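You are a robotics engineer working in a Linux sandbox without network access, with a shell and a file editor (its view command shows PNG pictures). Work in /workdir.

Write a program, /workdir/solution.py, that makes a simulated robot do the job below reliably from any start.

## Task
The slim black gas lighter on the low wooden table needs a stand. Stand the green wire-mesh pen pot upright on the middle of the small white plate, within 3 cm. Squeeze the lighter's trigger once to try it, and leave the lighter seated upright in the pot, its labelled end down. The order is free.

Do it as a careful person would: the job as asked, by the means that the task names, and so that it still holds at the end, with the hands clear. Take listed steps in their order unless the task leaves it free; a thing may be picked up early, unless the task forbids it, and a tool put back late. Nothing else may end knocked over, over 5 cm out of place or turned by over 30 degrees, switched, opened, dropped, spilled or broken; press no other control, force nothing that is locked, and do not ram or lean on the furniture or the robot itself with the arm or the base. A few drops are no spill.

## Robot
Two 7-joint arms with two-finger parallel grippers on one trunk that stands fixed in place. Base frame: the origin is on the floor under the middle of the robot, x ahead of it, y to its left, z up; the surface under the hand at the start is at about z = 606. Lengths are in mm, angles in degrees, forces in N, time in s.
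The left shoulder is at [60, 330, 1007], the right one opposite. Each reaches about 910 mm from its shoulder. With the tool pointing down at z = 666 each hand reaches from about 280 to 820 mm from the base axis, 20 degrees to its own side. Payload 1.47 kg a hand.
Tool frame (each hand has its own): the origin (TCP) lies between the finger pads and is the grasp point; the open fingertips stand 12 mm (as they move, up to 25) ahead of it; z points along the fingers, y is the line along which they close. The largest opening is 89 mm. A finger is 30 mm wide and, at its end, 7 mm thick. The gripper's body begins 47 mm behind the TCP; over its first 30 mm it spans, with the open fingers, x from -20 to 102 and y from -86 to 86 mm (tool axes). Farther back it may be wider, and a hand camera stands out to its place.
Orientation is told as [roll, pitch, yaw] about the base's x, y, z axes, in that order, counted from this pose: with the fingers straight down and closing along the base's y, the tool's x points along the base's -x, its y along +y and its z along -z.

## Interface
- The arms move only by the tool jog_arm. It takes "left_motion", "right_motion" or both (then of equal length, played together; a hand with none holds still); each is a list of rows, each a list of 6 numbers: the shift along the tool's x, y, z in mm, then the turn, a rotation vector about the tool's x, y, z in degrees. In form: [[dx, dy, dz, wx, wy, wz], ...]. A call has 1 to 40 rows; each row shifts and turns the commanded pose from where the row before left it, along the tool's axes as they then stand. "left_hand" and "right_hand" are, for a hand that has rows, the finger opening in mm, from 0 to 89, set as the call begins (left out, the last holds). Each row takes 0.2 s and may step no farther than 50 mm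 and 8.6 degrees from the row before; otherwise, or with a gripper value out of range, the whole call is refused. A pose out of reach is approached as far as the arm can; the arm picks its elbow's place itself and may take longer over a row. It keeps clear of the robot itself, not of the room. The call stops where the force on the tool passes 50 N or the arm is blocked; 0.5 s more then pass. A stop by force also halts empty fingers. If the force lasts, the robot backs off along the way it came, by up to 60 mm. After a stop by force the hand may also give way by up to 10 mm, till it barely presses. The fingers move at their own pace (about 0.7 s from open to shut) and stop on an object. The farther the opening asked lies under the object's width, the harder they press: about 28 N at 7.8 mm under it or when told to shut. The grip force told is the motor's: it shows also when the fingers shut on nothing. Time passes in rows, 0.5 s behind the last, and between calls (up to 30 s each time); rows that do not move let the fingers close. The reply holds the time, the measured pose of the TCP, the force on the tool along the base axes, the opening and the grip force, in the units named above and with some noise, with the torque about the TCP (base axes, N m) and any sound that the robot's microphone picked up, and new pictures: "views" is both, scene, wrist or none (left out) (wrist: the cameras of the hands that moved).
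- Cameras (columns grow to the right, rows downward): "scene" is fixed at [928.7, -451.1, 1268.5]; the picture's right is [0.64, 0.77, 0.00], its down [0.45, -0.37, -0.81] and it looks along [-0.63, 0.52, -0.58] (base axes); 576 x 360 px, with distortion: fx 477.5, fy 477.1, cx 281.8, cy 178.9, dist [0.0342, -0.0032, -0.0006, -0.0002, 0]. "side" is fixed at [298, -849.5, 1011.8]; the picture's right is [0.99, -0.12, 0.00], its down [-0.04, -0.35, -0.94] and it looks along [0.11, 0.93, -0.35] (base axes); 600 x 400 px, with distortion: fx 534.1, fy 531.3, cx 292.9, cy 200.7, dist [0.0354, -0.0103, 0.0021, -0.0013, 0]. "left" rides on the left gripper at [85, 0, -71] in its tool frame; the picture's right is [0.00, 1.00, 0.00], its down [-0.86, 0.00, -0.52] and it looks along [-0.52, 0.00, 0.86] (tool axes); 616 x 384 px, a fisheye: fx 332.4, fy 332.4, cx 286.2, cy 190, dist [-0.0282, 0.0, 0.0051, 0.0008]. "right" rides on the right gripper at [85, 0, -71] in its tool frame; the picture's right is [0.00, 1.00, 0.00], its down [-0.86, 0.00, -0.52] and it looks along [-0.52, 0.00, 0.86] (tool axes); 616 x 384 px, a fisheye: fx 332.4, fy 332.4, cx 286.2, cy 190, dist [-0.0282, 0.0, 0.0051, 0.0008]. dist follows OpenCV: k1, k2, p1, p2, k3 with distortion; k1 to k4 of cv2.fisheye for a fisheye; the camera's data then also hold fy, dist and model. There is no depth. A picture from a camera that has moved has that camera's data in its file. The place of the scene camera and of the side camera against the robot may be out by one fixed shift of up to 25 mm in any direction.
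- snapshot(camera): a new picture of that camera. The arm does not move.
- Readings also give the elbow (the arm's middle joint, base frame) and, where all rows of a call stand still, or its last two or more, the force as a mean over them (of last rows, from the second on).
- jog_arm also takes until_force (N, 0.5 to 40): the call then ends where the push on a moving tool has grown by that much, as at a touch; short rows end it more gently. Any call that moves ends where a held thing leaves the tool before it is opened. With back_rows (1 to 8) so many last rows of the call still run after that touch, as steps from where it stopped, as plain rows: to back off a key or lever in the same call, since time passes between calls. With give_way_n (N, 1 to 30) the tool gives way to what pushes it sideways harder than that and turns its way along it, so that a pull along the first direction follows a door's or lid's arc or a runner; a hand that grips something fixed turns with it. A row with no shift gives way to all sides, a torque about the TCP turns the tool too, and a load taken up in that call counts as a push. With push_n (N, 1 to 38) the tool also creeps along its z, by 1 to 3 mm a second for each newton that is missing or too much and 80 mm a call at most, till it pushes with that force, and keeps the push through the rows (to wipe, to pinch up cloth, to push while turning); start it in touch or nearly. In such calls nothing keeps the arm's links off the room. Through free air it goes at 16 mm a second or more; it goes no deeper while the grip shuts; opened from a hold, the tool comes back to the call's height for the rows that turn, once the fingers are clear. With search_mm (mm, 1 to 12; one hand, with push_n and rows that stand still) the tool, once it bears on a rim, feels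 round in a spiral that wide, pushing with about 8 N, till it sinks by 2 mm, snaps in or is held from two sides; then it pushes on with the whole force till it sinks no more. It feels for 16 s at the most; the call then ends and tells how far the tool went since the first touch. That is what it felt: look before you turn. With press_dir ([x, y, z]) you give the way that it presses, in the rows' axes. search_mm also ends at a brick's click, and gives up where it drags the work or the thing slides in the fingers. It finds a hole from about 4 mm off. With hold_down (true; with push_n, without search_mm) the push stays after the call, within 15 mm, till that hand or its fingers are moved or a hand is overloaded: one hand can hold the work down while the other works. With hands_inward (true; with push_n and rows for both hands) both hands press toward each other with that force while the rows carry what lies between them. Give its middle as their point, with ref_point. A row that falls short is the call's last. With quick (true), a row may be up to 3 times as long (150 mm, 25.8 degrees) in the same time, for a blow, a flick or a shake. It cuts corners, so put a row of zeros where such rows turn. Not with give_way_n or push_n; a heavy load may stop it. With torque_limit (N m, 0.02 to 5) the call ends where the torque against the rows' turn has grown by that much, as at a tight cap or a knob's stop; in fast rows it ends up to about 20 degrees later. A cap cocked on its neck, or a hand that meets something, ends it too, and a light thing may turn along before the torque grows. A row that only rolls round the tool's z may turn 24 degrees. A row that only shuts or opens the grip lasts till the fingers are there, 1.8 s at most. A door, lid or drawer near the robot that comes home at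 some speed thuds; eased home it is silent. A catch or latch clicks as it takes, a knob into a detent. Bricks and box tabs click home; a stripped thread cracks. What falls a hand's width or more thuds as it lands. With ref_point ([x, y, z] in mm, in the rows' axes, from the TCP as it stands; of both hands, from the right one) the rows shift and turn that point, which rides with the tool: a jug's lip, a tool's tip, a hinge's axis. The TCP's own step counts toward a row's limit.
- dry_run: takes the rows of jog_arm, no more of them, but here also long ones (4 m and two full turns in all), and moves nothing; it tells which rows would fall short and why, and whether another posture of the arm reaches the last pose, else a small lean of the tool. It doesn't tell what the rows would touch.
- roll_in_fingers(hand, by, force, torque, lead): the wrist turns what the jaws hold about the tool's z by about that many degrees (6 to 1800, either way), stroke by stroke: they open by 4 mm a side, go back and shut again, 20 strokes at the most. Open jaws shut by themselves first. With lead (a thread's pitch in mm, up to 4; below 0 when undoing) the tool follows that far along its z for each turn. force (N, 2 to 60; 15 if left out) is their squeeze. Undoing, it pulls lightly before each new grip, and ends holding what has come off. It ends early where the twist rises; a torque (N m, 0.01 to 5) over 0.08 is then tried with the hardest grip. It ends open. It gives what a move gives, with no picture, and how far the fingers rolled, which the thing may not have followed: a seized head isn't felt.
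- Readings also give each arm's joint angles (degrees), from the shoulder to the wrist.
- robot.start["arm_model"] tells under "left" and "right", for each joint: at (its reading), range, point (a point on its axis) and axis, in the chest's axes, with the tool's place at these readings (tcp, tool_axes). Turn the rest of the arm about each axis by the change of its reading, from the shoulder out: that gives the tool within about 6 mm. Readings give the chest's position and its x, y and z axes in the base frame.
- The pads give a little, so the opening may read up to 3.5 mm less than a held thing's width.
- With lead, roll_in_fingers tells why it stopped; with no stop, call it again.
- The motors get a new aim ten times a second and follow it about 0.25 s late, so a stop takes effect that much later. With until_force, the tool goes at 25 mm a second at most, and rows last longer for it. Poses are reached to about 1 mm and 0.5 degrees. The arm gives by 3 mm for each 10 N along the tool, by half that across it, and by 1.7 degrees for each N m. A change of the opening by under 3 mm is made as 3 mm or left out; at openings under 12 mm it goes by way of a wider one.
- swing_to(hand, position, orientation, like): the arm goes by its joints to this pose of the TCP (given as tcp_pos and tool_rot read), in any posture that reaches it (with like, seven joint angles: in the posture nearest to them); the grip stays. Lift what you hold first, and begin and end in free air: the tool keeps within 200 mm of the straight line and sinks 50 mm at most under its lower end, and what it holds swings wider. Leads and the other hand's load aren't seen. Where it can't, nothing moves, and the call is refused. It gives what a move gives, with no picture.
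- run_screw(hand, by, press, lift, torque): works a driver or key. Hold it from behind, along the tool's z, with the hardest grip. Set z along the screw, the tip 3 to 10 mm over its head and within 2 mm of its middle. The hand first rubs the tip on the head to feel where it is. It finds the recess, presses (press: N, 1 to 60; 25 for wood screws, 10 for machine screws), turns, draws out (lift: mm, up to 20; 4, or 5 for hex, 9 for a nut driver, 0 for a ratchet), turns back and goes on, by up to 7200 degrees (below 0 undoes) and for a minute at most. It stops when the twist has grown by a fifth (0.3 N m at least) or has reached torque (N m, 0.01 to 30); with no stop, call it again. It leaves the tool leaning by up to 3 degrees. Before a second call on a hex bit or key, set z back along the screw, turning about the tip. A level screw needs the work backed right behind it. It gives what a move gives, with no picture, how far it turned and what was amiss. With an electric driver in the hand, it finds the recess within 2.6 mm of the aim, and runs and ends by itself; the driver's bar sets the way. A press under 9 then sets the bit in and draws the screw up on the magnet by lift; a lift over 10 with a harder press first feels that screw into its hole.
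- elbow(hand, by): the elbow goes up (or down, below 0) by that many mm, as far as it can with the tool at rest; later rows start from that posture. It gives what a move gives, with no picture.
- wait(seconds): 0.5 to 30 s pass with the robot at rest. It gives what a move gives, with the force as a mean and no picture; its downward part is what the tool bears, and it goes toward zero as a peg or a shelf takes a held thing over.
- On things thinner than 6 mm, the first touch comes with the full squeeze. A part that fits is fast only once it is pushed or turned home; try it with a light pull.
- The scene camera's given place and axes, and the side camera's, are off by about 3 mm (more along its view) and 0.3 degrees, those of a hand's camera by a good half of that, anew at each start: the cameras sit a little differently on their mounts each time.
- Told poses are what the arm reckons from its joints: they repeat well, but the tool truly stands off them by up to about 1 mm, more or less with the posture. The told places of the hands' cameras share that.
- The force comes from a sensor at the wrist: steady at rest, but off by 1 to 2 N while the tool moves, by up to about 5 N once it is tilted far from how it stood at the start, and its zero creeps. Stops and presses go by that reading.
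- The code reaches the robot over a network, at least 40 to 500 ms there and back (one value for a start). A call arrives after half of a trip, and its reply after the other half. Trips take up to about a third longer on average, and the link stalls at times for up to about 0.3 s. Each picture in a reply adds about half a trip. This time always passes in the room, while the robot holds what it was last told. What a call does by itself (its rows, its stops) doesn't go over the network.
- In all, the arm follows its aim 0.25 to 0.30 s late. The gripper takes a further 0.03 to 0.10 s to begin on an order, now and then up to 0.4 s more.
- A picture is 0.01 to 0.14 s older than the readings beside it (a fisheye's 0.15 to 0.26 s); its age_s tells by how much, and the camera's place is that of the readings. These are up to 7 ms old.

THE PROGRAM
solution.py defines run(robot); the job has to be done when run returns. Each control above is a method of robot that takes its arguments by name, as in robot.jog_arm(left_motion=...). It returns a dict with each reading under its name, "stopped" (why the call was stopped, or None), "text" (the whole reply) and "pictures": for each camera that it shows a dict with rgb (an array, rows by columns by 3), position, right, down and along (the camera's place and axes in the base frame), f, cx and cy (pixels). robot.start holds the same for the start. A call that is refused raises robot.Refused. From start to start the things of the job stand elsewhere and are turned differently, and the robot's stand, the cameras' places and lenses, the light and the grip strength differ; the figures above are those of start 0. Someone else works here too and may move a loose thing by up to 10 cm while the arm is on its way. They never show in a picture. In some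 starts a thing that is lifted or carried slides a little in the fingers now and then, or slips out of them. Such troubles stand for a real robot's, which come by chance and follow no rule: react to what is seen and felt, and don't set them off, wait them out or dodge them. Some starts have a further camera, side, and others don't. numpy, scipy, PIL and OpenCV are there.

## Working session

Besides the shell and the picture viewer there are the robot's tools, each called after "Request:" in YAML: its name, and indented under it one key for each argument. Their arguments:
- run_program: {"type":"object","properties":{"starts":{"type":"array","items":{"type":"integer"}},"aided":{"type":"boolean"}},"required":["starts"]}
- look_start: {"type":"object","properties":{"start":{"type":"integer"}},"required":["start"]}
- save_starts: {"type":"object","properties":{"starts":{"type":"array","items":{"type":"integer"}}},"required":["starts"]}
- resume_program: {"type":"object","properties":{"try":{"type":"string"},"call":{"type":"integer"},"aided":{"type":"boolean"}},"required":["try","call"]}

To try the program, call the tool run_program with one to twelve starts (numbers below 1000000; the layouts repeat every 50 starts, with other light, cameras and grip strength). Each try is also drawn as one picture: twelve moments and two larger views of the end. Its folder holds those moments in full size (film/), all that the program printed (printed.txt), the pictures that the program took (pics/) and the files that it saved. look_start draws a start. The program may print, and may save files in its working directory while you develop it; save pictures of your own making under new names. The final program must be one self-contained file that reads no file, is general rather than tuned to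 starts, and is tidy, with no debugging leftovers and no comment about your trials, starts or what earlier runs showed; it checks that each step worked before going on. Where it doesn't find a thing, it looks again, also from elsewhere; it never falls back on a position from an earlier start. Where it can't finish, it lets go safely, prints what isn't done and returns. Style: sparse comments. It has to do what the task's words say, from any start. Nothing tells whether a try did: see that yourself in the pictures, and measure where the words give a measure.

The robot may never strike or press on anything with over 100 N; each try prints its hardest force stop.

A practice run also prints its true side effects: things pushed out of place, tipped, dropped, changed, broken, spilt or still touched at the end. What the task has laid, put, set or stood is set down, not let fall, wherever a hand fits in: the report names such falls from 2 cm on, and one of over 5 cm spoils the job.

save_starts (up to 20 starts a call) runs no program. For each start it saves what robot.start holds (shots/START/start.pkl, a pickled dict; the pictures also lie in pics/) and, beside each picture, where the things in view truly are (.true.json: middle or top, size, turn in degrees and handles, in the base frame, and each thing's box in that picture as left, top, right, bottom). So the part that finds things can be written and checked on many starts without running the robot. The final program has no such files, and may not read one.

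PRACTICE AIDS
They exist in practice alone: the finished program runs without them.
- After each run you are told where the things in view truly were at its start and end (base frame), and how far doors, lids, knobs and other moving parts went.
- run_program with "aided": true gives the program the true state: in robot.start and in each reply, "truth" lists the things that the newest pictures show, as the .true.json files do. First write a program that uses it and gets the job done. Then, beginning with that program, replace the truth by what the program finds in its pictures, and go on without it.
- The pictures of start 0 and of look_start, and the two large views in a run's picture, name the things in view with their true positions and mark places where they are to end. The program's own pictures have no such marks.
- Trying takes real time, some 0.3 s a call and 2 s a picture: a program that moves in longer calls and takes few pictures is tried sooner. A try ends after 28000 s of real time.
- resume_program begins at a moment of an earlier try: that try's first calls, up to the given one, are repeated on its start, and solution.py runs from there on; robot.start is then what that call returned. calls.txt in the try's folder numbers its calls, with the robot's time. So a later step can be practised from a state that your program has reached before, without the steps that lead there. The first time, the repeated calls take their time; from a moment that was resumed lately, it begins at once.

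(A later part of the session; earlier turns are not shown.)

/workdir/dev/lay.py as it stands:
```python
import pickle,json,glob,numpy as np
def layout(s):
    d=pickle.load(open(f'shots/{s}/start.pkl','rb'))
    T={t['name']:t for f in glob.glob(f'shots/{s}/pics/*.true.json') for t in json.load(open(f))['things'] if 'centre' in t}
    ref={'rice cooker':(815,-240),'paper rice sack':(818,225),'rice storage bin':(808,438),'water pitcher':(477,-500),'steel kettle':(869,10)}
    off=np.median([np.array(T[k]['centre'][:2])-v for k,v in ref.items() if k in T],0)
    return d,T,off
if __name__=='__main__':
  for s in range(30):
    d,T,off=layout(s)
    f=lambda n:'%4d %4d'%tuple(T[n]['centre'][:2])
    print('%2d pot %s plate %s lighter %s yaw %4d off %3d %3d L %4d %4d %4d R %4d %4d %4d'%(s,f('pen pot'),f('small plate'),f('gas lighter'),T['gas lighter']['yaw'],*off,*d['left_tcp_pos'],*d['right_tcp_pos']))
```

```bash
cd /workdir && cat src/c_room.py src/d_body.py src/e_plan.py
```

```text
# ---------------------------------------------------------------- the room

class Room:
    """Where the table is bare. Whatever else covers it counts as a column without a top."""

    CELL, CORNER, LOW = 5.0, np.array([-300.0, -900.0]), 190.0

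    def __init__(self, views, placed):
        grid = np.moveaxis(np.indices((270, 360)), 0, -1) * self.CELL + self.CORNER
        shapes = [apply(pose, part) for thing, pose in placed for part in thing.parts]
        maps = [view.maps["table"] * ~view.cover(shapes, [], 6) for view in views]
        under = np.zeros(grid.shape[:2], bool)
        for x, y, _, radius in [ball for thing, pose in placed for ball in balls_of(thing, pose)]:
            under |= np.linalg.norm(grid - [x, y], axis=2) < radius + 8
        near = int((345 - self.CORNER[0]) / self.CELL)

        def covered(height, trust):
            points = np.dstack([grid, np.full(under.shape, TABLE + height)])
            looks = np.array([view.sample(image, points) for view, image in zip(views, maps)])
            off = np.array([morph(look < -0.5, cv2.MORPH_CLOSE, 2) for look in looks])
            steep = np.array([unit(view.eye - points)[..., 2] ** 3 for view in views])
            seen_bare = (steep * (looks > 0.5) * ~off).max(0)
            bare = (seen_bare > trust * (steep * off).max(0)) | under
            known = bare | off.any(0)
            nearest = ndimage.distance_transform_edt(~known, return_distances=False, return_indices=True)
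            bare = ndimage.median_filter(bare[tuple(nearest)], 5)
            # Next to the robot there is floor instead of table; only the walls go on there.
            span = bare[near:near + 5].any(0)
            bare[:near] = np.logical_or.accumulate(span) & np.logical_or.accumulate(span[::-1])[::-1]
            plain = ~bare & ((looks < -0.8).sum(0) > 1)
            mask = morph(plain | ~ndimage.binary_fill_holes(bare), cv2.MORPH_OPEN, 3)
            return mask, mask & (((looks < -0.8) * steep).sum(0) < 0.5 * (off * steep).sum(0))

        # Shiny sides mirror the table, so such things show only higher up.
        tall, low = covered(0, 0)[0], covered(140, 0)[0]
        # What has nearly the table's colour has vague edges: go by the steepest looks, and keep wide of it.
        vague = morph(covered(0, 0.75)[1] & morph(tall, cv2.MORPH_DILATE, 12), cv2.MORPH_OPEN, 3)
        tall |= morph(vague, cv2.MORPH_DILATE, 4) & morph(low, cv2.MORPH_CLOSE, 3)
        self.tall, self.low = self.distances(tall), self.distances(tall | low)

    def distances(self, mask):
        return (ndimage.distance_transform_edt(~mask) - ndimage.distance_transform_edt(mask)) * self.CELL

    def at(self, field, points):
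        cells = np.moveaxis((points[..., :2] - self.CORNER) / self.CELL, -1, 0)
        return ndimage.map_coordinates(field, cells, order=1, mode="nearest")


# ---------------------------------------------------------------- the controls

class Body:
    """The robot's controls in terms of poses."""

    def __init__(self, robot):
        self.robot, self.now = robot, robot.start
        self.arms = {hand: Arm(hand, robot.start) for hand in HANDS}

    def pose(self, hand):
        pose = shift(*self.now[f"{hand}_tcp_pos"])
        pose[:3, :3] = Rotation.from_euler("xyz", self.now[f"{hand}_tool_rot"], degrees=True).as_matrix()
        return pose @ DOWN

    def joints(self, hand):
        return np.radians([self.now[f"{hand}_joint angles"]])

    def width(self, hand):
        return self.now[f"{hand}_width"]

    def balls(self, hand):
        _, centres, radii = self.arms[hand].balls(self.joints(hand), self.width(hand))
        return np.c_[centres[0], radii]

    def jog(self, hand, poses, step=35.0, **options):
        """Go straight from pose to pose. Returns why the robot stopped, if it did."""
        rows, last = [], self.pose(hand)
        for pose in poses:
            distance, angle = gap(last, pose)
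            count = int(max(distance, 5 * angle) / step) + 1
            stations = [between(last, pose, share) for share in np.linspace(0, 1, count + 1)]
            for a, b in zip(stations, stations[1:]):
                rows.append(np.r_[[1] * 3, [np.degrees(1)] * 3]
                            * (np.array(difference(a, b)) @ a[:3, :3]).ravel())
            last = pose
        rows = np.vstack([rows, np.zeros((2, 6))]).tolist()
        for first in range(0, len(rows), 40):
            self.now = self.robot.jog_arm(**{f"{hand}_motion": rows[first:first + 40]}, **options)
            if self.now["stopped"]:
                return self.now["stopped"]
        return None

    def move(self, hand, poses, step=35.0, **options):
        stopped = self.jog(hand, poses, step, **options)
        distance, angle = gap(self.pose(hand), poses[-1])
        if stopped or distance > 6 or angle > 3:
            raise Retry(f"the {hand} hand did not arrive: {stopped or 'out of reach'}")

    def swing(self, hand, pose, posture):
        angles = Rotation.from_matrix((pose @ DOWN)[:3, :3]).as_euler("xyz", degrees=True)
        self.now = self.robot.swing_to(hand=hand, position=pose[:3, 3].tolist(), orientation=angles.tolist(),
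                                       like=np.degrees(posture).tolist())
        if self.now["stopped"]:
            raise Retry(f"the {hand} arm's swing was stopped: {self.now['stopped']}")

    def grip(self, hand, opening):
        self.now = self.robot.jog_arm(**{f"{hand}_motion": [[0.0] * 6] * 3, f"{hand}_hand": opening})
        return self.width(hand)

    def view(self, hand):
        picture = self.robot.snapshot(camera=hand)["pictures"][hand]
        fingers = [apply(self.pose(hand), shape) for shape in finger_shapes(self.width(hand))]
        return View(picture, fingers, self.balls(OTHER[hand]) + [0, 0, 0, 6])


# ---------------------------------------------------------------- planning

STANDOFF, TRANSIT, OVER_RIM = 60.0, 920.0, 145.0
# Heights of the foot over the table. Even from the fingertips the pot hangs clear of the plate,
# and the lighter reaches the table before it can fall over.
CARRY = {POT: 47.0, LIGHTER: 20.0}


@dataclass(eq=False)
class Grasp:
    """A tool pose on a thing. The fingers come in askew by twist and turn the thing as they shut."""
    pose: np.ndarray
    opening: float
    widths: tuple
    cost: float
    twist: float = 0.0

    @property
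    def aim(self):
        return turn(UP, self.twist) @ self.pose


def on_nozzle(heading, tilt):
    """The fingertips stay just above the lighter's shoulders."""
    height = 168.5 + 25.5 * np.cos(np.radians(tilt)) + 15 * np.sin(np.radians(abs(tilt)))
    return tool([0, 2, height], heading, tilt)


def on_body(heading, tilt):
    """The fingertips reach 14 mm past the lighter's axis, short of the table when it lies there."""
    depth = (14 - 15 * np.cos(np.radians(tilt))) / np.sin(np.radians(tilt))
    return tool([0, 0, 80], heading, tilt) @ shift(z=depth - 25)


RIM_GRASPS = [Grasp(turn(UP, angle) @ tool([0, 39, 94], heading, tilt), 36, (0.6, 14), abs(tilt) / 8)
              for angle, heading, tilt in product(range(0, 360, 30), (0, 180), (0, -15, 15))]
SIDE_GRASPS = [Grasp(tool([0, 0, 78], heading, tilt), 89, (72, 86), 0)
               for heading, tilt in product((0, 180), (-45, -35, 35, 45))]
NOZZLE_GRASPS = [Grasp(on_nozzle(heading, tilt), 52, (15, 27), abs(tilt) / 25 + abs(twist) / 10, twist)
                 for heading, tilt, twist in product((-90, 90), range(-45, 61, 15), (0, -25, 25))]
BODY_GRASPS = [Grasp(on_body(heading, tilt), 60, (27, 42), abs(twist) / 10, twist)
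               for heading, tilt, twist in product(range(0, 360, 90), (45, 55, 65), (0, -25, 25))]
TRIGGER_GRASPS = [Grasp(tool([0, TRIGGER_Y, TRIGGER_Z + 4], heading, tilt) @ shift(z=-5), 75, (39, 54),
                        abs(abs(tilt) - 52) / 20)
                  for heading, tilt in product((0, 180), (-52, 44, 52, 62))]


def way_in(poses):
    """Tool poses high over, just short of, and at each grasp."""
    short = poses @ shift(z=-STANDOFF)
    high = short.copy()
    high[..., 2, 3] = np.maximum(short[..., 2, 3] + 30, TRANSIT)
    return [high, short, poses]


def way_across(start, held, goals, hover, side, level):
    """Tool poses that take the held thing, level mm up and side mm aside, near to, over and onto its goal."""
    end = goals @ np.linalg.inv(held)
    line = (goals - start @ held)[:, :3, 3] * [1, 1, 0]
    near = end.copy()
    near[:, :3, 3] -= unit(line) * np.minimum(np.linalg.norm(line, axis=1, keepdims=True), 120)
    near[:, 2, 3] += TABLE + level - goals[:, 2, 3]
    lift = start.copy()
    lift[:, 2, 3] = np.maximum(start[:, 2, 3], near[:, 2, 3])
    via = between(lift, near, 0.5)
    via[:, :3, 3] += side[:, None] * np.cross(UP, unit(line))
    raised, over = near.copy(), end.copy()
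    raised[:, 2, 3] = over[:, 2, 3] = np.maximum(near[:, 2, 3], end[:, 2, 3] + hover)
    return [lift, via, near, raised, over, end]


def nearest(centres, radii, balls):
    square = (centres ** 2).sum(-1)[..., None] + (balls[:, :3] ** 2).sum(-1) - 2 * centres @ balls[:, :3].T
    return ((np.sqrt(np.maximum(square, 0)) - balls[:, 3]).min(-1) - radii).min(-1)


class Planner:
    """Prices the motions of one arm by how near they come to things and to the joints' limits."""

    NO_WAY = 1000.0
    # Margins to: low clutter, tall clutter, table, own stand, other arm, joint limits, the aim, each thing.
    WEIGHT = np.array([2.5, 22, 12, 12, 12, 10, 0, 10, 10, 10])
    SOFTNESS = np.array([25.0, 15, 4, 15, 20, 6, 1, 8, 6, 10])

    def __init__(self, body, hand, room, where):
        self.arm, self.hand, self.room, self.where = body.arms[hand], hand, room, where
        self.now, self.other = body.joints(hand), body.balls(OTHER[hand])

    def margins(self, q, opening, target=None, held=None):
        pose, centres, radii = self.arm.balls(q, opening)
        free = np.minimum(q - self.arm.limits[:, 0], self.arm.limits[:, 1] - q).min(1)
        if held is not None:
            centres = np.concatenate([centres, apply(pose @ held, target.balls[:, :3])], 1)
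            radii = np.r_[radii, target.balls[:, 3]]
        x, y, z = np.moveaxis(centres, -1, 0)
        low = np.hypot(np.maximum(self.room.at(self.room.low, centres), 0),
                       np.maximum(z - TABLE - self.room.LOW, 0))
        stand = np.minimum(np.hypot(np.maximum(x - 175, 0), np.maximum(z - 745, 0)), x + 150)
        posts = np.hypot(np.hypot(x - 60, np.abs(y) - 330), np.maximum(z - 1040, 0)) - 75
        stand[:, :22] = np.minimum(stand, posts)[:, :22]
        columns = [(v - radii).min(1) for v in (low, self.room.at(self.room.tall, centres), z - TABLE, stand)]
        columns += [nearest(centres, radii, self.other), np.degrees(free), np.ones(len(q))]
        for thing in THINGS:
            first = 6 if thing is target else 0
            balls = balls_of(thing, self.where.get(thing, shift(z=-1000)))
            columns.append(nearest(centres[:, first:], radii[first:], balls))
        return np.stack(columns, 1), pose

    def price(self, margins):
        cost = self.WEIGHT * np.exp(-np.maximum(margins / self.SOFTNESS, -2))
        return cost.sum(1) + self.NO_WAY * (margins[:, 1:] < 0).any(1)

    def follow(self, q, poses, opening, target=None, held=None):
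        """Postures at the end of straight moves through the poses, and the least margins on the way."""
        least, last = np.inf, self.arm.forward(q)[0]
        for pose in poses:
            distance, angle = gap(last, pose)
            for share in np.linspace(0, 1, int(np.max(distance / 55 + angle / 25)) + 2)[1:]:
                aim = between(last, pose, share)
                q = self.arm.solve(q, aim, 2)
                margins, reached = self.margins(q, opening, target, held)
                margins[:, 6] = 3 - gap(reached, aim)[0]
                least = np.minimum(least, margins)
            last = pose
        return q, least

    def swing(self, q, opening):
        """Price of going by the joints from the present posture to each of q."""
        start, end = self.arm.forward(self.now)[0][:, :3, 3], self.arm.forward(q)[0][:, :3, 3]
        least = np.inf
        for share in np.linspace(0, 1, 13)[1:]:
            margins, pose = self.margins(self.now + share * (q - self.now), opening)
            stray = np.linalg.norm(pose[:, :3, 3] - start - share * (end - start), axis=1)
            margins[:, 6] = np.minimum(170 - stray, pose[:, 2, 3] - np.minimum(start, end)[:, 2] + 40)
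            least = np.minimum(least, margins)
        return self.price(least) / 2 + self.NO_WAY * (least[:, 1:] < 0).any(1) + np.abs(q - self.now).sum(1) / 12

    def postures(self, goals, opening):
        q, index = self.arm.postures(goals, self.now)
        margins, reached = self.margins(q, opening)
        distance, angle = gap(reached, goals[index])
        good = (distance < 1) & (angle < 0.5) & (margins[:, 1:] > 0).all(1)
        return q[good], index[good], margins[good]

    def travel(self, goals, costs):
        """The best of the goals to swing the open hand to."""
        q, index, margins = self.postures(goals, 89)
        total = costs[index] + self.price(margins) + self.swing(q, 89)
        return min((SimpleNamespace(cost=c, pose=goals[i], posture=p) for c, i, p in zip(total, index, q)),
                   key=lambda plan: plan.cost, default=SimpleNamespace(cost=np.inf))

    def approaches(self, thing, grasps, swing=True):
        """Ways to get the fingers round the thing, the cheapest first."""
        opening = grasps[0].opening
        high, short, poses = way_in(self.where[thing] @ np.array([grasp.aim for grasp in grasps]))
        first, index, _ = self.postures(high, opening)
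        if not len(first):
            return []
        q, above = self.follow(first, [short[index]], opening)
        q, close = self.follow(q, [poses[index]], opening, thing)
        total = self.price(np.minimum(above, close)) + [grasps[i].cost for i in index]
        total += self.swing(first, opening) if swing else 0
        return [SimpleNamespace(cost=total[k], hand=self.hand, grasp=grasps[index[k]], high=high[index[k]],
                                posture=first[k], end=q[k]) for k in np.argsort(total) if total[k] < self.NO_WAY]

    def carries(self, thing, q, held, opening, goals, costs, hover):
        """For each start posture and pose in the hand: the price and the poses of the best way to a goal."""
        ways = [(0, CARRY[thing], 0), (120, CARRY[thing], 0.7), (-120, CARRY[thing], 0.7), (0, OVER_RIM, 3.0)]
        start, goal, way = np.indices((len(q), len(goals), len(ways))).reshape(3, -1)
        side, level, extra = np.array(ways)[way].T
        poses = way_across(self.arm.forward(q)[0][start], held[start], goals[goal], hover, side, level)
        now, up = self.follow(q[start], poses[:1], opening)
        now, across = self.follow(now, poses[1:5], opening, thing, held[start])
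        now, down = self.follow(now, way_in(poses[5])[::-1], opening)
        least = np.minimum(up, np.minimum(across, down))
        least[:, 7 + THINGS.index(thing)] = 99
        spin = gap(poses[0], poses[5])[1]
        total = self.price(least) + costs[goal] + extra + spin / 120 + self.NO_WAY * (spin > 170)
        best = total.reshape(len(q), -1).argmin(1) + np.arange(len(q)) * (len(total) // len(q))
        return [SimpleNamespace(cost=total[k], goal=goals[goal[k]], poses=[pose[k] for pose in poses]) for k in best]
```

```bash
cd /workdir && cat src/f_job.py
```

```text
# ---------------------------------------------------------------- the job

# Places for a hand to look from: x, y toward its own side, tilt.
LOOKOUTS = [(390, 190, -15), (540, 150, -15), (400, 320, -12), (330, 120, -25), (480, 260, 0), (600, 110, -30)]
SEEN, SURE = 0.36, 0.55


class Job:
    def __init__(self, robot):
        self.body, self.room = Body(robot), None
        self.where, self.set_down = {}, set()
        self.squeezed, self.tries = False, Counter()
        self.hand = self.opening = self.load = self.sample_view = None

    def planner(self, hand):
        return Planner(self.body, hand, self.room, self.where)

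    # ---- looking

    def look(self):
        return [self.body.view(hand) for hand in HANDS]

    def level_at(self, thing, pose):
        support, rise = {POT: (PLATE, POT_SEAT), LIGHTER: (POT, POT_FLOOR)}.get(thing, (None, 0))
        if support in self.where and apart(pose, self.where[support]) < 30 and lean(self.where[support]) < 30:
            return self.where[support][2, 3] + rise
        return TABLE

    def locate(self, thing, views):
        """Find the thing, first where it was, then anywhere; False if it is not to be seen."""
        last = self.where.get(thing)
        found = best_of([])
        if last is not None and lean(last) > 8:
            found = fit(thing, last, views, ANYHOW)
        elif last is not None:
            found = refine(thing, last, views, self.level_at(thing, last))
        if found.quality < SURE and last is not None and fills(thing, last, views):
            if found.quality >= SEEN and found.hits >= 30:
                self.where[thing] = found.pose
            return True
        if found.quality < SURE:
            found = best_of([found, find_standing(thing, views, lambda pose: self.level_at(thing, pose))])
        if found.quality < SURE and thing is not PLATE:
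            fallen = [find_lying(thing, views)]
            if found.hits:
                fallen.append(fit(thing, found.pose, views, ANYHOW, 20))
            if thing is LIGHTER and POT in self.where:
                fallen.append(find_leaning(self.where[POT], views))
            fallen = best_of(f for f in fallen if f.quality > max(0.5, 1.3 * found.quality) and lean(f.pose) > 8)
            found = fallen if fallen.hits else found
        if found.quality < SEEN or found.hits < 30:
            return False
        self.where[thing] = found.pose
        return True

    def locate_all(self, views):
        """Returns the things that are not to be seen."""
        return [thing for thing in (PLATE, POT, LIGHTER) if not self.locate(thing, views)]

    def unseen(self, hand, goals):
        """For each pose of the open hand, how much of the things its camera would miss."""
        view, pose = self.sample_view[hand]
        groups = [balls_of(thing, place)[:, :3] for thing, place in self.where.items()]
        if PLATE in self.where:
            groups.append(balls_of(LIGHTER, self.where[PLATE])[:, :3])
        carried = pose @ np.linalg.inv(goals)
        return sum(1 - view.sample(view.open * np.float32(1), apply(carried, points)).mean(1) for points in groups)

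    def go_to(self, hand, places):
        """Swing to one of the places, each x, y toward the hand's own side, tilt and cost."""
        side = self.body.arms[hand].side
        options = np.array([(*place, heading) for place in places for heading in (15, 0, -25, -50)])
        goals = np.array([tool([x, y * side, 965], heading * side, tilt) for x, y, tilt, _, heading in options])
        costs = options[:, 3] + np.abs(options[:, 4]) / 60 + 1.5 * self.unseen(hand, goals)
        plan = self.planner(hand).travel(goals, costs)
        if plan.cost >= Planner.NO_WAY:
            return False
        try:
            self.body.swing(hand, plan.pose, plan.posture)
        except self.body.robot.Refused:
            return False
        return True

    def park(self, hand):
        places = product((330, 400), (200, 270, 340), (-15, -3))
        if not self.go_to(hand, [(x, y, tilt, (340 - y) / 25) for x, y, tilt in places]):
            print(f"The {hand} arm finds no way aside.")

    def come_out(self, hand, place):
        """From the start, go straight to a lookout, with the hand turned as the joints allow."""
        now, planner, (x, y, tilt) = self.body.pose(hand), self.planner(hand), place
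        up = shift(z=max(0, 900 - now[2, 3])) @ now
        headings = np.array([0, 15, -15, 30, -30, 50, -50])
        goals = np.array([tool([x, y * planner.arm.side, 960], heading, tilt) for heading in headings])
        _, least = planner.follow(np.repeat(planner.now, len(goals), 0), [np.array([up] * len(goals)), goals], 89)
        self.body.move(hand, [up, goals[np.argmax(np.minimum(least[:, 5], 8) - np.abs(headings) / 20)]])

    def explore(self):
        """Look from one place after another till the room is mapped and all things are found."""
        views, begun = [], bool(self.room)
        self.room = self.room or Room(self.look(), [])
        for count, place in enumerate(LOOKOUTS, 1):
            for hand in HANDS:
                if begun or views:
                    self.go_to(hand, [(*place, 0)])
                else:
                    self.come_out(hand, place)
            views += self.look()
            self.sample_view = self.sample_view or {
                hand: (view, self.body.pose(hand)) for hand, view in zip(HANDS, views)}
            missing = self.locate_all(views)
            self.room = Room(views, list(self.where.items()))
            if count >= 3 and not missing:
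                break
        for hand in HANDS:
            self.park(hand)
        if missing:
            raise GiveUp("cannot find the " + " or the ".join(thing.name for thing in missing))

    def survey(self):
        if not self.room or self.locate_all(self.look()):
            self.explore()

    # ---- the state of the job

    def pot_on_plate(self):
        pot = self.where[POT]
        return POT in self.set_down and apart(pot, self.where[PLATE]) < 14 and lean(pot) < 7

    def lighter_in_pot(self):
        x, y, z = (np.linalg.inv(self.where[POT]) @ self.where[LIGHTER])[:3, 3]
        return np.hypot(x, y) < 36 and -10 < z < 60

    def lighter_seated(self):
        return LIGHTER in self.set_down and self.lighter_in_pot() and lean(self.where[LIGHTER]) < 7

    def undone(self):
        known = len(self.where) == len(THINGS)
        steps = {"the pot is not on the plate": known and self.pot_on_plate(),
                 "the lighter is not seated in the pot": known and self.lighter_seated(),
                 "the trigger is not squeezed": self.squeezed}
        return [text for text, done in steps.items() if not done]

    # ---- moving things

    def space(self, thing, spots):
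        """How far each spot on the table lies from everything but the thing."""
        others = [balls_of(other, pose) for other, pose in self.where.items() if other is not thing]
        return np.minimum(self.room.at(self.room.low, spots[:, :3, 3]),
                          nearest(spots[:, None, :3, 3], 0, np.vstack(others)))

    def aims(self, thing, support):
        """Poses to set the thing down in, on its support or else on the bare table, and their costs."""
        if support is None:
            spots = np.array([shift(x, y, TABLE) for x, y in product(range(370, 600, 35), range(-300, 310, 35))])
            way = np.linalg.norm(spots[:, :2, 3] - self.where[thing][:2, 3], axis=1) + np.abs(spots[:, 1, 3])
            spots = spots[np.argsort(way / 6 - np.minimum(self.space(thing, spots), 140))[[0, 4]]]
        else:
            base = self.where[support]
            spots = [shift(*base[:2, 3], self.level_at(thing, base))]
        goals = np.array([spot @ turn(UP, angle) for spot in spots for angle in range(0, 360, 30)])
        costs = np.arange(len(goals)) // 12 * 1.5
        if support is POT and not self.squeezed:
            for i, goal in enumerate(goals[:6]):
                plans = [plan for hand in HANDS for plan in Planner(
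                    self.body, hand, self.room, {**self.where, LIGHTER: goal}
                ).approaches(LIGHTER, TRIGGER_GRASPS, swing=False)]
                costs[i::6] = min([plan.cost for plan in plans], default=50)
        return goals, costs, {POT: POT.height + 32, PLATE: CARRY[POT] - POT_SEAT, None: 20}[support]

    def approaches(self, hand, thing, grasps):
        """Ways to take hold, the best first; one that has been tried counts as worse."""
        plans = self.planner(hand).approaches(thing, grasps)
        for plan in plans:
            plan.cost += 3 * self.tries[hand, plan.grasp]
        return sorted(plans, key=lambda plan: plan.cost)

    def plan_pick(self, thing, grasps, support):
        aims, options = self.aims(thing, support), []
        for hand in HANDS:
            plans = self.approaches(hand, thing, grasps)[:14]
            if plans:
                carries = self.planner(hand).carries(
                    thing, np.array([plan.end for plan in plans]), np.linalg.inv([plan.grasp.pose for plan in plans]),
                    grasps[0].widths[1], *aims)
                options += [(plan.cost + carry.cost, plan) for plan, carry in zip(plans, carries)]
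        cost, plan = min(options, key=lambda option: option[0], default=(np.inf, None))
        return plan if cost < Planner.NO_WAY else None

    def reach(self, thing, plan):
        """Bring the open fingers round the thing, checking on the way that it is still there."""
        body, hand, planned = self.body, plan.hand, self.where[thing]
        self.hand, self.opening = hand, plan.grasp.opening
        self.tries[hand, plan.grasp] += 1
        body.swing(hand, plan.high, plan.posture)
        body.grip(hand, plan.grasp.opening)
        for _ in range(5):
            before = self.where[thing]
            body.move(hand, [before @ plan.grasp.aim @ shift(z=-STANDOFF)], 6, until_force=6)
            if not self.locate(thing, self.look()):
                raise Retry(f"the {thing.name} is not to be seen under the hand")
            distance, angle = gap(planned, self.where[thing])
            if distance > 20 or angle > 25:
                raise Retry(f"the {thing.name} is not where it was")
            distance, angle = gap(before, self.where[thing])
            if distance < 2 and angle < 4:
                break
        body.move(hand, [self.where[thing] @ plan.grasp.aim], 5, until_force=6)

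    def pick(self, thing, plan):
        self.reach(thing, plan)
        self.set_down.discard(thing)
        low, high = plan.grasp.widths
        if not low < self.body.grip(plan.hand, 0) < high:
            raise Retry(f"the fingers did not shut on the {thing.name}")
        held = np.linalg.inv(plan.grasp.pose)
        self.load = SimpleNamespace(thing=thing, grasp=plan.grasp, width=self.body.width(plan.hand),
                                    taken=held, held=held)

    def bear(self, poses, step):
        """Move the load, and see that it is still in the fingers."""
        stopped = self.body.jog(self.hand, poses, step)
        self.feel_load()
        if stopped or gap(self.body.pose(self.hand), poses[-1])[0] > 6:
            raise Retry(f"the carry was cut short: {stopped or 'out of reach'}")

    def feel_load(self):
        if self.body.width(self.hand) < min(self.load.grasp.widths[0], self.load.width - 0.5):
            thing, self.load = self.load.thing, None
            raise Retry(f"the {thing.name} has slipped out of the fingers")

    def see_load(self, views):
        """Find how the load sits in the fingers: as it was taken, unless it has plainly slid."""
        pose, load = self.body.pose(self.hand), self.load
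        pivot = load.grasp.pose[2, 3]
        found = fit(load.thing, pose @ load.taken, views, IN_HAND, 10, pivot)
        guesses = [pose @ shift(z=slide) @ turn([0, 1, 0], swing) @ load.taken
                   for slide, swing in product((0, 15), (-24, -12, 0, 12, 24))]
        slid = best_of(fit(load.thing, guess, views, SLID, 16, pivot) for guess in guesses)
        if slid.quality >= SEEN and slid.score > 1.2 * found.score and max(gap(found.pose, slid.pose)) > 6:
            found, load.taken = slid, np.linalg.inv(pose) @ slid.pose
        if found.quality >= SEEN:
            load.held = np.linalg.inv(pose) @ found.pose
        self.where[load.thing] = pose @ load.held
        return found.quality >= SEEN

    def see_support(self, support, goal):
        """Look at the load and its support. Returns where the load has to be set down."""
        views, thing = self.look(), self.load.thing
        self.see_load(views)
        if support is POT:
            self.locate(PLATE, views)
        if support:
            if not self.locate(support, views):
                raise Retry(f"the {support.name} is not to be seen by the {thing.name}")
            if support is POT and not self.pot_on_plate():
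                raise Retry("the pot no longer stands on the plate")
            goal = shift(*self.where[support][:2, 3], self.level_at(thing, self.where[support]))
        return shift(*goal[:3, 3]) @ turn(UP, yaw(self.where[thing]))

    def line_up(self, support, expected, hover):
        """Bring the load upright over its goal, which is returned; None if that has moved away."""
        for _ in range(4):
            goal = self.see_support(support, expected)
            if apart(goal, expected) > 25:
                break
            distance, angle = gap(self.where[self.load.thing], shift(z=hover) @ goal)
            if distance > 1.5 or angle > 1.2:
                self.bear([shift(z=hover) @ goal @ np.linalg.inv(self.load.held)], 10)
            if distance < 5 and angle < 2:
                return goal
        return None

    def carry(self, support):
        """Take the load over its support, or over bare table. Returns the pose to set it down in."""
        hand, load = self.hand, self.load
        for _ in range(4):
            goals, costs, hover = self.aims(load.thing, support)
            plan = self.planner(hand).carries(load.thing, self.body.joints(hand), load.held[None],
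                                              load.width, goals, costs, hover)[0]
            if plan.cost >= Planner.NO_WAY:
                raise Retry(f"there is no way to carry the {load.thing.name}")
            self.bear(plan.poses[:3], 22)
            if support:
                moved = apart(self.see_support(support, plan.goal), plan.goal) > 15
                if gap(load.held @ load.grasp.pose, np.eye(4))[0] > 14:
                    raise Retry(f"the {load.thing.name} has slid in the fingers")
                if moved:
                    continue
            self.bear(plan.poses[3:5], 22)
            goal = self.line_up(support, plan.goal, hover)
            if goal is not None:
                return goal
        raise Retry(f"the {load.thing.name} cannot be lined up")

    def straighten(self):
        """Bring the held lighter upright within the pot. Returns the pose to set it down in."""
        middle = shift(*self.where[POT][:2, 3], self.where[POT][2, 3] + POT_FLOOR)
        self.bear([shift(z=14) @ middle @ turn(UP, yaw(self.where[LIGHTER])) @ self.load.grasp.pose], 8)
        return self.line_up(None, middle, 14)

    def lower(self, goal):
        """Let the load down till it bears, and let go."""
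        body, hand, load = self.body, self.hand, self.load
        end = goal @ np.linalg.inv(load.held)

        def height():
            return body.pose(hand)[2, 3] - end[2, 3]

        if height() > 18:
            body.jog(hand, [shift(z=12) @ end], 5, until_force=6)
        for _ in range(4):
            self.feel_load()
            before = height()
            if not body.jog(hand, [shift(z=-16) @ end], 1.5, until_force=3) or height() > before - 2:
                break
        self.feel_load()
        if height() > 38:
            self.bear([shift(z=20) @ body.pose(hand)], 10)
            raise Retry(f"the {load.thing.name} meets something on its way down")
        body.grip(hand, self.opening)
        self.where[load.thing], self.load = goal, None

    def put_down(self):
        """Stand the load on the table, right where it is if there is room."""
        place = self.where[self.load.thing] = self.body.pose(self.hand) @ self.load.held
        here, goal = shift(*place[:2, 3], TABLE), None
        if lean(place) < 25 and self.space(self.load.thing, here[None])[0] > 45:
            goal = self.line_up(None, here, max(place[2, 3] - TABLE, 5))
        self.lower(self.carry(None) if goal is None else goal)

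    def withdraw(self):
        """Back the opened fingers away and park the arm."""
        body, hand = self.body, self.hand
        high, short, now = way_in(body.pose(hand))
        if now[2, 3] < TRANSIT + 40:
            body.jog(hand, [short], 12)
            body.jog(hand, [high])
        body.grip(hand, 89)
        self.hand = None
        self.park(hand)

    def transfer(self, thing, grasps, support):
        """Set the thing on its support or on the bare table; False if there is no way."""
        plan = self.plan_pick(thing, grasps, support)
        if not plan:
            return False
        askew = thing is LIGHTER and self.lighter_in_pot() and not self.lighter_seated()
        self.pick(thing, plan)
        goal = self.straighten() if askew else None
        self.lower(goal if support and goal is not None else self.carry(support))
        if support:
            self.set_down.add(thing)
        return True

    def squeeze(self):
        """Pinch the trigger against the lighter's back, once; False if there is no way."""
        plans = [plan for hand in HANDS for plan in self.approaches(hand, LIGHTER, TRIGGER_GRASPS)]
        if not plans:
            return False
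        plan = min(plans, key=lambda plan: plan.cost)
        self.reach(LIGHTER, plan)
        self.tries["squeeze"] += 1
        width = self.body.grip(plan.hand, 34)
        self.squeezed = "click" in self.body.now["text"] or 41 < width < 46.5
        self.body.grip(plan.hand, plan.grasp.opening)
        return True

    def advance(self):
        """Do the next thing that is not done."""
        lighter, pot = self.where[LIGHTER], self.where[POT]
        standing = lean(lighter) < 35
        in_the_way = not self.pot_on_plate() and (self.lighter_in_pot() or apart(lighter, self.where[PLATE]) < 90)
        if standing and not in_the_way:
            if not self.pot_on_plate():
                grasps = RIM_GRASPS if lean(pot) < 45 else SIDE_GRASPS
                if self.transfer(POT, grasps, PLATE) or self.transfer(POT, grasps, None):
                    return
            elif self.lighter_seated() and self.squeeze() or self.transfer(LIGHTER, NOZZLE_GRASPS, POT):
                return
        if not (standing and self.transfer(LIGHTER, NOZZLE_GRASPS, None)
                or self.transfer(LIGHTER, BODY_GRASPS, None)):
            raise GiveUp("there is no safe way to take hold")

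    def let_go(self):
        """Set down what the hand still holds and take the hand away."""
        if self.load:
            try:
                self.put_down()
            except Retry as why:
                print(f"Letting go here: {why}.")
        if self.load:
            self.body.jog(self.hand, [shift(z=-OVER_RIM - 10) @ self.body.pose(self.hand)], 4.2, until_force=4)
            self.load = None
        if self.hand:
            if self.body.width(self.hand) < self.opening - 3:
                self.body.grip(self.hand, self.opening)
            self.withdraw()

    def work(self):
        for rounds_left in reversed(range(30)):
            try:
                self.let_go()
                self.survey()
                if not self.undone() or not rounds_left:
                    return
                if self.tries["squeeze"] >= 3 and not self.squeezed:
                    raise GiveUp("the trigger does not give")
                self.advance()
            except (Retry, self.body.robot.Refused) as why:
                print(f"Looking again: {why}.")


def run(robot):
    job = Job(robot)
    try:
        job.work()
    except GiveUp as why:
        print(f"Stopping: {why}.")
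    undone = job.undone()
    print("Not done: " + "; ".join(undone) + "." if undone else "The job is done.")
```

```bash
cd /workdir && cat dev/fake.py; echo ------; cat dev/ev.py; echo ------; cat dev/t8.py; echo ------; cat dev/build.sh dev/wrap.py dev/lg.sh dev/ed.py dev/dbg2.py; nproc
```

```text
import sys,pickle,time,io,contextlib,os; sys.path.insert(0,'dev'); os.environ['OMP_NUM_THREADS']=os.environ['OPENBLAS_NUM_THREADS']='1'
from lay import layout
import glob
for f in sorted(glob.glob('src/[a-f]_*.py')): exec(compile(open(f).read(),f,'exec'))
cv2.setNumThreads(1)
disc=lambda r:cv2.getStructuringElement(cv2.MORPH_ELLIPSE,(2*r+1,)*2)
NAMES={'pot':'pen pot','plate':'small plate','lighter':'gas lighter'}
class Refused(Exception): pass
BOX=dict(bin=(608,350,606,1008,525,1000,(200,200,195)),beaker=(612,380,1000,732,500,1200,(200,200,200)),wall=(-500,537,0,1500,900,2000,(170,165,160)),
 cooker=(630,-367,606,1000,-112,785,(200,200,190)),sack=(742,157,606,896,293,1025,(150,125,70)),kettle=(785,-75,606,950,95,840,(160,160,160)),pitcher=(425,-552,606,560,-448,865,(190,190,195)),back=(1050,-900,0,1200,900,2000,(170,165,160)))
class Fake:
    Refused=Refused
    def __init__(s,n,events=None):
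        d,T,off=layout(n); s.d=d; s.off=off; s.arms={h:Arm(h,d) for h in HANDS}; s.q={h:np.radians([d[h+'_joint angles']]) for h in HANDS}
        s.w={h:88.8 for h in HANDS}; s.hold=None; s.t=0; s.events=events or {}; s.clicks=0; s.calls=0; s.clear={}; s.jm=99; s.when={}; s.notes=[]
        s.P={th:shift(*T[NAMES[th.name]]['centre'][:2],TABLE)@turn(UP,T[NAMES[th.name]]['yaw'])@shift(y=-2 if th is LIGHTER else 0) for th in THINGS}
        s.box={k:(np.r_[v[:3]]+[*off,0],np.r_[v[3:6]]+[*off,0],v[6]) for k,v in BOX.items()}
        p=d['pictures']['left']; s.cam=p; v,u=np.indices((384,616)); x,y=(u-p['cx'])/p['f'],(v-p['cy'])/p['fy']; r=np.hypot(x,y)+1e-9
        th=np.linspace(0,1.5,200); a=np.interp(r,th*np.polyval([*p['dist'][::-1],1],th**2),th); s.rays=np.stack([np.sin(a)*x/r,np.sin(a)*y/r,np.cos(a)],-1).astype(np.float32)
        s.start=dict(d); s.start.update(s.reply())
    def tcp(s,h): return s.arms[h].forward(s.q[h])[0][0]
    def reply(s,stopped=None,text=''):
        r=dict(stopped=stopped,text=text,time_s=s.t); s.calls+=1
        for h in HANDS:
            T=s.tcp(h); r.update({h+'_tcp_pos':T[:3,3].tolist(),h+'_tool_rot':Rotation.from_matrix((T@DOWN)[:3,:3]).as_euler('xyz',degrees=True).tolist(),h+'_joint angles':np.degrees(s.q[h][0]).tolist(),h+'_width':s.w[h],h+'_ft_force':[0,0,0],h+'_gripper_force':0})
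        return r
    def level(s,th):
        sup,rise={POT:(PLATE,8),LIGHTER:(POT,4.5)}[th]
        return s.P[sup][2,3]+rise if apart(s.P[th],s.P[sup])<25 else TABLE
    def step(s,h):
        if s.hold and s.hold[0]==h: s.P[s.hold[1]]=s.tcp(h)@s.hold[2]
        _,c,r=s.arms[h].balls(s.q[h],s.w[h]); c=c[0]
        if s.hold and s.hold[0]==h: b=balls_of(s.hold[1],s.P[s.hold[1]]); c=np.vstack([c,b[:,:3]]); r=np.r_[r,b[:,3]]
        for k,(lo,hi,_) in s.box.items():
            d=np.linalg.norm(np.maximum(np.maximum(lo-c,c-hi),0),axis=1)-r
            if k=='pitcher': d=np.hypot(np.maximum(np.hypot(*(c[:,:2]-[477,-500]-s.off).T)-54,0),np.maximum(c[:,2]-865,0))-r
            if d.min()<s.clear.get(k,999): s.clear[k]=d.min(); s.when[k]='%d/b%d'%(s.t,d.argmin())
        o=OTHER[h]; _,c2,r2=s.arms[o].balls(s.q[o],s.w[o]); s.clear['arm']=min(s.clear.get('arm',999),nearest(c[None],r,np.c_[c2[0],r2])[0])
        m=np.degrees(np.minimum(s.q[h]-s.arms[h].limits[:,0],s.arms[h].limits[:,1]-s.q[h]))[0]
        if m.min()<s.jm: s.jm=m.min(); s.jw='%sJ%d@%d'%(h[0],m.argmin()+1,s.t)
        for k in list(s.events):
            if s.events[k](s,h): s.notes.append(k); del s.events[k]
    def jog_arm(s,until_force=None,**kw):
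        h='left' if 'left_motion' in kw else 'right'; rows=np.array(kw[h+'_motion']); text=''
        assert len(rows)<=40 and np.linalg.norm(rows[:,:3],axis=1).max()<=50 and np.linalg.norm(rows[:,3:],axis=1).max()<=8.6
        if h+'_hand' in kw:
            w=kw[h+'_hand']
            if s.hold and s.hold[0]==h and w>s.w[h]:
                th=s.hold[1]; s.hold=None
                if s.P[th][2,3]-s.level(th)>3: s.notes.append('FELL %s %.0f'%(th.name,s.P[th][2,3]-s.level(th)))
                s.P[th]=shift(z=s.level(th)-s.P[th][2,3])@upright(s.P[th])
            if w<s.w[h]:
                for th,G,W in ((POT,RIM_GRASPS,4),(POT,SIDE_GRASPS,79),(LIGHTER,NOZZLE_GRASPS,21.6),(LIGHTER,BODY_GRASPS,34),(LIGHTER,TRIGGER_GRASPS,45.2)):
                    loc=np.linalg.inv(s.P[th])@s.tcp(h); p=loc[:3,3]
                    if th is LIGHTER:
                        g=min(G,key=lambda g:sum(gap(loc,g.aim)))
                        if max(gap(loc,g.aim))<8 and w<W<s.w[h]: s.P[th]=s.P[th]@turn(UP,g.twist); loc=np.linalg.inv(s.P[th])@s.tcp(h)
                    ok=any(np.hypot(np.hypot(*p[:2])-np.hypot(*g.pose[:2,3]),p[2]-g.pose[2,3])<8 if th is POT else gap(loc,g.pose)[0]<8 and gap(loc,g.pose)[1]<15 for g in G)
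                    if ok and w<W<s.w[h]:
                        w=W
                        if G is TRIGGER_GRASPS: s.clicks+=1; text='heard: click'
                        else: s.hold=(h,th,np.linalg.inv(loc))
            s.w[h]=w
        T=s.tcp(h); had=s.hold
        for row in rows:
            T=T@shift(*row[:3])@turn(row[3:],1); s.t+=.2
            if not row.any(): continue
            s.q[h]=s.arms[h].solve(s.q[h],T[None],3); s.step(h)
            if had and not s.hold: return s.reply('held thing left')
            if until_force and s.hold and s.P[s.hold[1]][2,3]<s.level(s.hold[1]): return s.reply('force')
        s.t+=.7; return s.reply(text=text)
    def swing_to(s,hand,position,orientation,like):
        a,b=s.q[hand],np.radians([like])
        for k in np.linspace(0,1,25): s.q[hand]=a+k*(b-a); s.step(hand)
        s.t+=1+np.degrees(np.abs(b-a).max())/50; return s.reply()
    def snapshot(s,camera):
        T=s.tcp(camera); eye=apply(T,np.array([[85,0,-71.]]))[0]; A=np.array([[0,1,0],[-.857,0,-.515],[-.515,0,.857]])@T[:3,:3].T
        D=s.rays@A.astype(np.float32); D[np.abs(D)<1e-6]=1e-6; t=((TABLE-eye[2])/D[...,2]); X=eye[:2]+t[...,None]*D[...,:2]-s.off
        rgb=np.full((384,616,3),(90,90,90),np.uint8); tab=(t>0)&(X[...,0]>270)&(X[...,1]>-640); rgb[tab]=(150,95,45); depth=np.where(t>0,t,1e5)
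        for lo,hi,col in s.box.values():
            a,b=np.float32(lo-eye)/D,np.float32(hi-eye)/D; m,M=np.minimum(a,b),np.maximum(a,b); n=np.maximum(np.maximum(m[...,0],m[...,1]),m[...,2]); f=np.minimum(np.minimum(M[...,0],M[...,1]),M[...,2]); hit=(n<f)&(n>0)&(n<depth); rgb[hit]=col; depth[hit]=n[hit]
        pic=dict(s.cam,position=eye,right=A[0],down=A[1],along=A[2],rgb=rgb)
        v=View.__new__(View); v.eye,v.axes,v.focal,v.centre,v.dist,v.size=eye,A,np.array([pic['f'],pic['fy']]),np.array([pic['cx'],pic['cy']]),np.array(pic['dist']),(384,616)
        for th,col in ((PLATE,(235,235,235)),(LIGHTER,(25,22,22)),(POT,(50,130,70)),(LIGHTER,(25,22,21))):
            if (s.P[th][:3,3]-eye)@A[2]<20: continue
            m=v.cover([apply(s.P[th],p) for p in th.parts],[],0)
            if col[2]==21: m&=v.cover([apply(s.P[th],cylinder(45,max(0,s.P[POT][2,3]+98-s.P[th][2,3]) if apart(s.P[th],s.P[POT])<50 else 0,220))],[],0)
            if th is POT: m=cv2.erode(np.uint8(m),disc(2))>0
            if th is POT: yy,xx=np.indices(m.shape); m&=((yy%7<4)|(xx%7<4))|(cv2.erode(np.uint8(m),disc(3))==0)|v.cover([apply(s.P[th],cylinder(40,0,3))],[],0)
            rgb[m]=col
        rgb[v.cover([apply(T,p) for p in finger_shapes(s.w[camera])],[],0)]=20
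        return dict(pictures={camera:pic})
def trial(n,events=None,verbose=False):
    r=Fake(n,events); t0=time.process_time(); out=io.StringIO(); picks=[]; old=Job.reach
    def reach(self,th,plan): picks.append('%s%s%.0f/%.0f'%(th.name[0],plan.hand[0].upper(),180-lean(plan.high),plan.cost)); return old(self,th,plan)
    Job.reach=reach
    try:
        with contextlib.redirect_stdout(sys.stdout if verbose else out): run(r)
    finally: Job.reach=old
    print('%2d'%n,*picks[:6],'| err %.0f %.0f clicks %d t%.0f cpu%.0f jm%.0f'%(apart(r.P[POT],r.P[PLATE]),apart(r.P[LIGHTER],r.P[POT]),r.clicks,r.t,time.process_time()-t0,r.jm),r.jw if r.jm<4 else '',*['%s %d@%s'%(k,v,r.when.get(k)) for k,v in r.clear.items() if v<22],*r.notes,out.getvalue().replace('\n',' ').replace('The job is done.','OK')[:300],flush=True)
    return r
if __name__=='__main__':
    for n in map(int,sys.argv[1:]): trial(n)
------
# fake trials with troubles: ev.py kind layouts...
exec(open('dev/fake.py').read().split("if __name__")[0])
def free(s,th,P):
    b=balls_of(th,P)
    if P[0,3]<250 or P[0,3]>760: return False
    if any(nearest(b[None,:,:3],b[:,3],balls_of(o,s.P[o]))[0]<8 for o in THINGS if o is not th): return False
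    return all((np.linalg.norm(np.maximum(np.maximum(lo-b[:,:3],b[:,:3]-hi),0),axis=1)-b[:,3]).min()>8 for lo,hi,_ in s.box.values())
def mover(th,rng):
    def f(s,h):
        if np.linalg.norm(s.tcp(h)[:3,3]-s.P[th][:3,3]-[0,0,th.height/2])>170 or s.t<25: return False
        for _ in range(200):
            a=rng.uniform(0,6.3); P=shift(*(rng.uniform(40,100)*np.array([np.cos(a),np.sin(a),0])))@s.P[th]@turn(UP,rng.uniform(-25,25))
            if free(s,th,P): s.P[th]=P; return True
    return f
def lying(th,P,a,roll):
    return shift(*P[:2,3],TABLE+(17 if th is LIGHTER else 40))@turn(UP,a)@turn([0,1,0],90)@turn(UP,roll)
def dropper(th,rng,how):
    n=[rng.integers(3,9)]
    def f(s,h):
        if not(s.hold and s.hold[1] is th): return False
        if how=='lean':
            if apart(s.P[th],s.P[POT])>4: return False
            s.P[th]=s.P[POT]@turn(UP,rng.uniform(0,360))@shift(-19,0,10)@turn([0,1,0],23)@turn(UP,rng.uniform(0,360))
        else:
            n[0]-=1
            if n[0]>0: return False
            if how=='slide': s.hold=(h,th,np.linalg.inv(s.tcp(h))@shift(z=-19)@s.P[th]); return True
            for _ in range(300):
                P=lying(th,shift(*rng.normal(0,15,2))@s.P[th],rng.uniform(0,360),rng.choice([0,180])) if how=='lie' else shift(*rng.normal(0,4,2),TABLE-s.P[th][2,3])@upright(s.P[th])
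                if free(s,th,P): break
            s.P[th]=P
        s.hold=None; s.w[h]=0; return True
    return f
def events(kind,n):
    rng=np.random.default_rng(n); th={'p':POT,'d':PLATE,'l':LIGHTER}[kind[0]]
    return {kind:mover(th,rng) if kind[1:]=='move' else dropper(th,rng,kind[1:])}
if __name__=='__main__':
    for k in sys.argv[1].split(','):
        for n in map(int,sys.argv[2:]): trial(n,events(k,n))
------
exec(open('dev/ev.py').read().split("if __name__")[0])
np.set_printoptions(precision=0,suppress=True,linewidth=160)
# how often can a lying lighter be taken? planner only, true poses
def test(n,count):
    r=Fake(n); job=Job(r); job.survey(); rng=np.random.default_rng(n); out=[]
    r.P[POT]=shift(z=8)@r.P[PLATE]; job.where[POT]=r.P[POT]; job.set_down.add(POT); line=unit((r.P[LIGHTER]-r.P[PLATE])[:3,3])
    while len(out)<count:
        foot=r.P[PLATE][:3,3]+line*rng.uniform(70,130)+[*rng.normal(0,20,2),0]; a=rng.uniform(0,360)
        P=lying(LIGHTER,shift(*foot),a,rng.choice([0,180]))
        if not free(r,LIGHTER,P): continue
        job.where[LIGHTER]=P; ap=[len(job.approaches(h,LIGHTER,BODY_GRASPS)) for h in HANDS]; plan=job.plan_pick(LIGHTER,BODY_GRASPS,None)
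        out.append('%.0f'%plan.cost if plan else 'NO(a%.0f %s ap%s)'%(a,foot[:2],ap))
    print(n,r.P[PLATE][:2,3],*out,flush=True)
for n in map(int,sys.argv[1:]): test(n,8)
------
#!/bin/bash
cd /workdir; cat src/[a-f]_*.py > solution.py
[ "$1" = dev ] && cat dev/wrap.py dev/trace.py >> solution.py
python -m py_compile solution.py; rm -rf __pycache__; wc -l solution.py


import sys as _sys, pickle as _pickle, time as _time, traceback as _tb
class _Spy:
    def __init__(s, robot):
        s._r, s.start, s.Refused, s.log = robot, robot.start, robot.Refused, [('start', {}, robot.start)]
    def __getattr__(s, name):
        def call(**kw):
            try:
                rep = getattr(s._r, name)(**kw)
            except s._r.Refused as e:
                s.log.append((name, kw, str(e))); print('   REFUSED', name, e); raise
            s.log.append((name, kw, rep))
            if name != 'snapshot':
                h = kw.get('hand') or ('left' if 'left_motion' in kw else 'right')
                extra = [l for l in rep['text'].split('\n') if l and not l.startswith(('left_', 'right_', 'chest', 'time', 'stops so far', 'hardest')) and 'joints allow' not in l]
                print('   #%d t%.0f %s %s' % (len(s.log) - 1, rep['time_s'], name[:5], h[0]), np.round(rep[h + '_tcp_pos']).astype(int).tolist(), 'J', np.round(rep[h + '_joint angles']).astype(int).tolist(), 'w', rep[h + '_width'], 'F', rep[h + '_ft_force'], *extra)
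            return rep
        return call
_run = run
def run(robot):
    global SPY
    out = _sys.stdout; _sys.stdout = open('log.txt', 'w'); SPY = _Spy(robot); t0 = _time.process_time()
    try:
        _run(SPY)
    except Exception:
        print(_tb.format_exc()); print('CRASH')
    finally:
        print('cpu %.0f s, %d calls' % (_time.process_time() - t0, len(SPY.log)))
        _sys.stdout.close(); _sys.stdout = out
        for _, _, rep in SPY.log:
            if isinstance(rep, dict):
                for c in [c for c in rep.get('pictures', {}) if c not in HANDS]: del rep['pictures'][c]
        _pickle.dump(SPY.log, open('log.pkl', 'wb'))
    print(*[l[:150] for l in open('log.txt').read().split('\n') if l and not l.startswith(' ')][-5:], sep='\n')
#!/bin/bash
# condensed log
sed 's/ J \[[^]]*\]//; s/  */ /g; s/locate True//; s/, /,/g; s/jog_a //; s/stopped in row.*changed.*/TOUCH/; s/ ([0-9]\.[0-9]s)//; s/\[\([-0-9,]*\)\]/\1/; s/ lean 0.0//; s/ tilt 0 / /' /workdir/runs/$1/log.txt | cut -c1-${2:-125}
A,B,C,D,P,J=['/workdir/src/'+f for f in ('a_geom.py','b_vision.py','c_room.py','d_body.py','e_plan.py','f_job.py')]
def sub(f,old,new):
    s=open(f).read(); assert s.count(old)==1,(f,s.count(old),old); open(f,'w').write(s.replace(old,new))
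def cut(f,a,b,new):
    s=open(f).read(); i=s.index(a); j=s.index(b,i) if b else len(s); open(f,'w').write(s[:i]+new+s[j:])
import sys; sys.path.insert(0,'dev')
exec(open('dev/fake.py').read().split("if __name__")[0])
import time as _time
class SPY: log=[]
exec(open('dev/trace.py').read())
_F=Fake.__init__
def _init(s,*a): global FK; FK=s; _F(s,*a)
Fake.__init__=_init
def _truth(th):
    P=FK.P[th]; return dict(centre=apply(P,np.array([[0,2 if th is LIGHTER else 0,th.height/2]]))[0],tilt=round(lean(P)),yaw=yaw(P))
if __name__=='__main__':
  for n in map(int,sys.argv[1:]): trial(n,verbose=True)
2
```

```bash
cd /workdir && sed -i '1s/.split("if __name__")\[0\]/.rsplit("if __name__",1)[0]/' dev/t8.py && (python dev/fake.py 0 1 2 3 4 5 > v/o1.txt 2>&1 & python dev/t8.py 0 2 5 15 18 > v/o2.txt 2>&1; wait); cat v/o1.txt v/o2.txt
```

```text
 0 pR15/4 lL30/9 lR52/3 | err 0 1 clicks 1 t129 cpu12 jm10  OK 
 1 pR15/8 lL15/4 lL52/3 | err 0 0 clicks 1 t120 cpu11 jm12  OK 
 2 pR0/1 lL30/4 lL52/3 | err 0 1 clicks 1 t121 cpu13 jm6  OK 
 3 pL0/1 lL60/25 lL62/3 | err 0 1 clicks 1 t128 cpu12 jm12  bin 15@60/b1 OK 
 4 pR0/3 lL0/1 lL52/3 | err 0 0 clicks 1 t117 cpu12 jm10  OK 
 5 pR15/3 lL30/9 lL62/3 | err 0 1 clicks 1 t127 cpu13 jm12  OK 
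0 [459.  26.] NO(a309 [530. 121.] ap[0, 0]) NO(a45 [538.  89.] ap[0, 0]) NO(a359 [549. 109.] ap[0, 0]) 3 4 7 NO(a21 [513. 113.] ap[0, 0]) NO(a287 [527. 102.] ap[0, 0])
2 [520.  14.] NO(a33 [531.  89.] ap[0, 0]) 7 5 2 4 12 6 3
5 [ 476. -145.] 3 NO(a18 [490. -71.] ap[0, 0]) 3 3 2 2 2 2
15 [378. -66.] 16 2 4 4 2 NO(a279 [458.  40.] ap[0, 0]) 3 NO(a261 [491.  28.] ap[0, 0])
18 [446.  77.] 12 NO(a242 [578. 133.] ap[0, 0]) 13 4 7 4 NO(a339 [546.  86.] ap[0, 0]) 6
```

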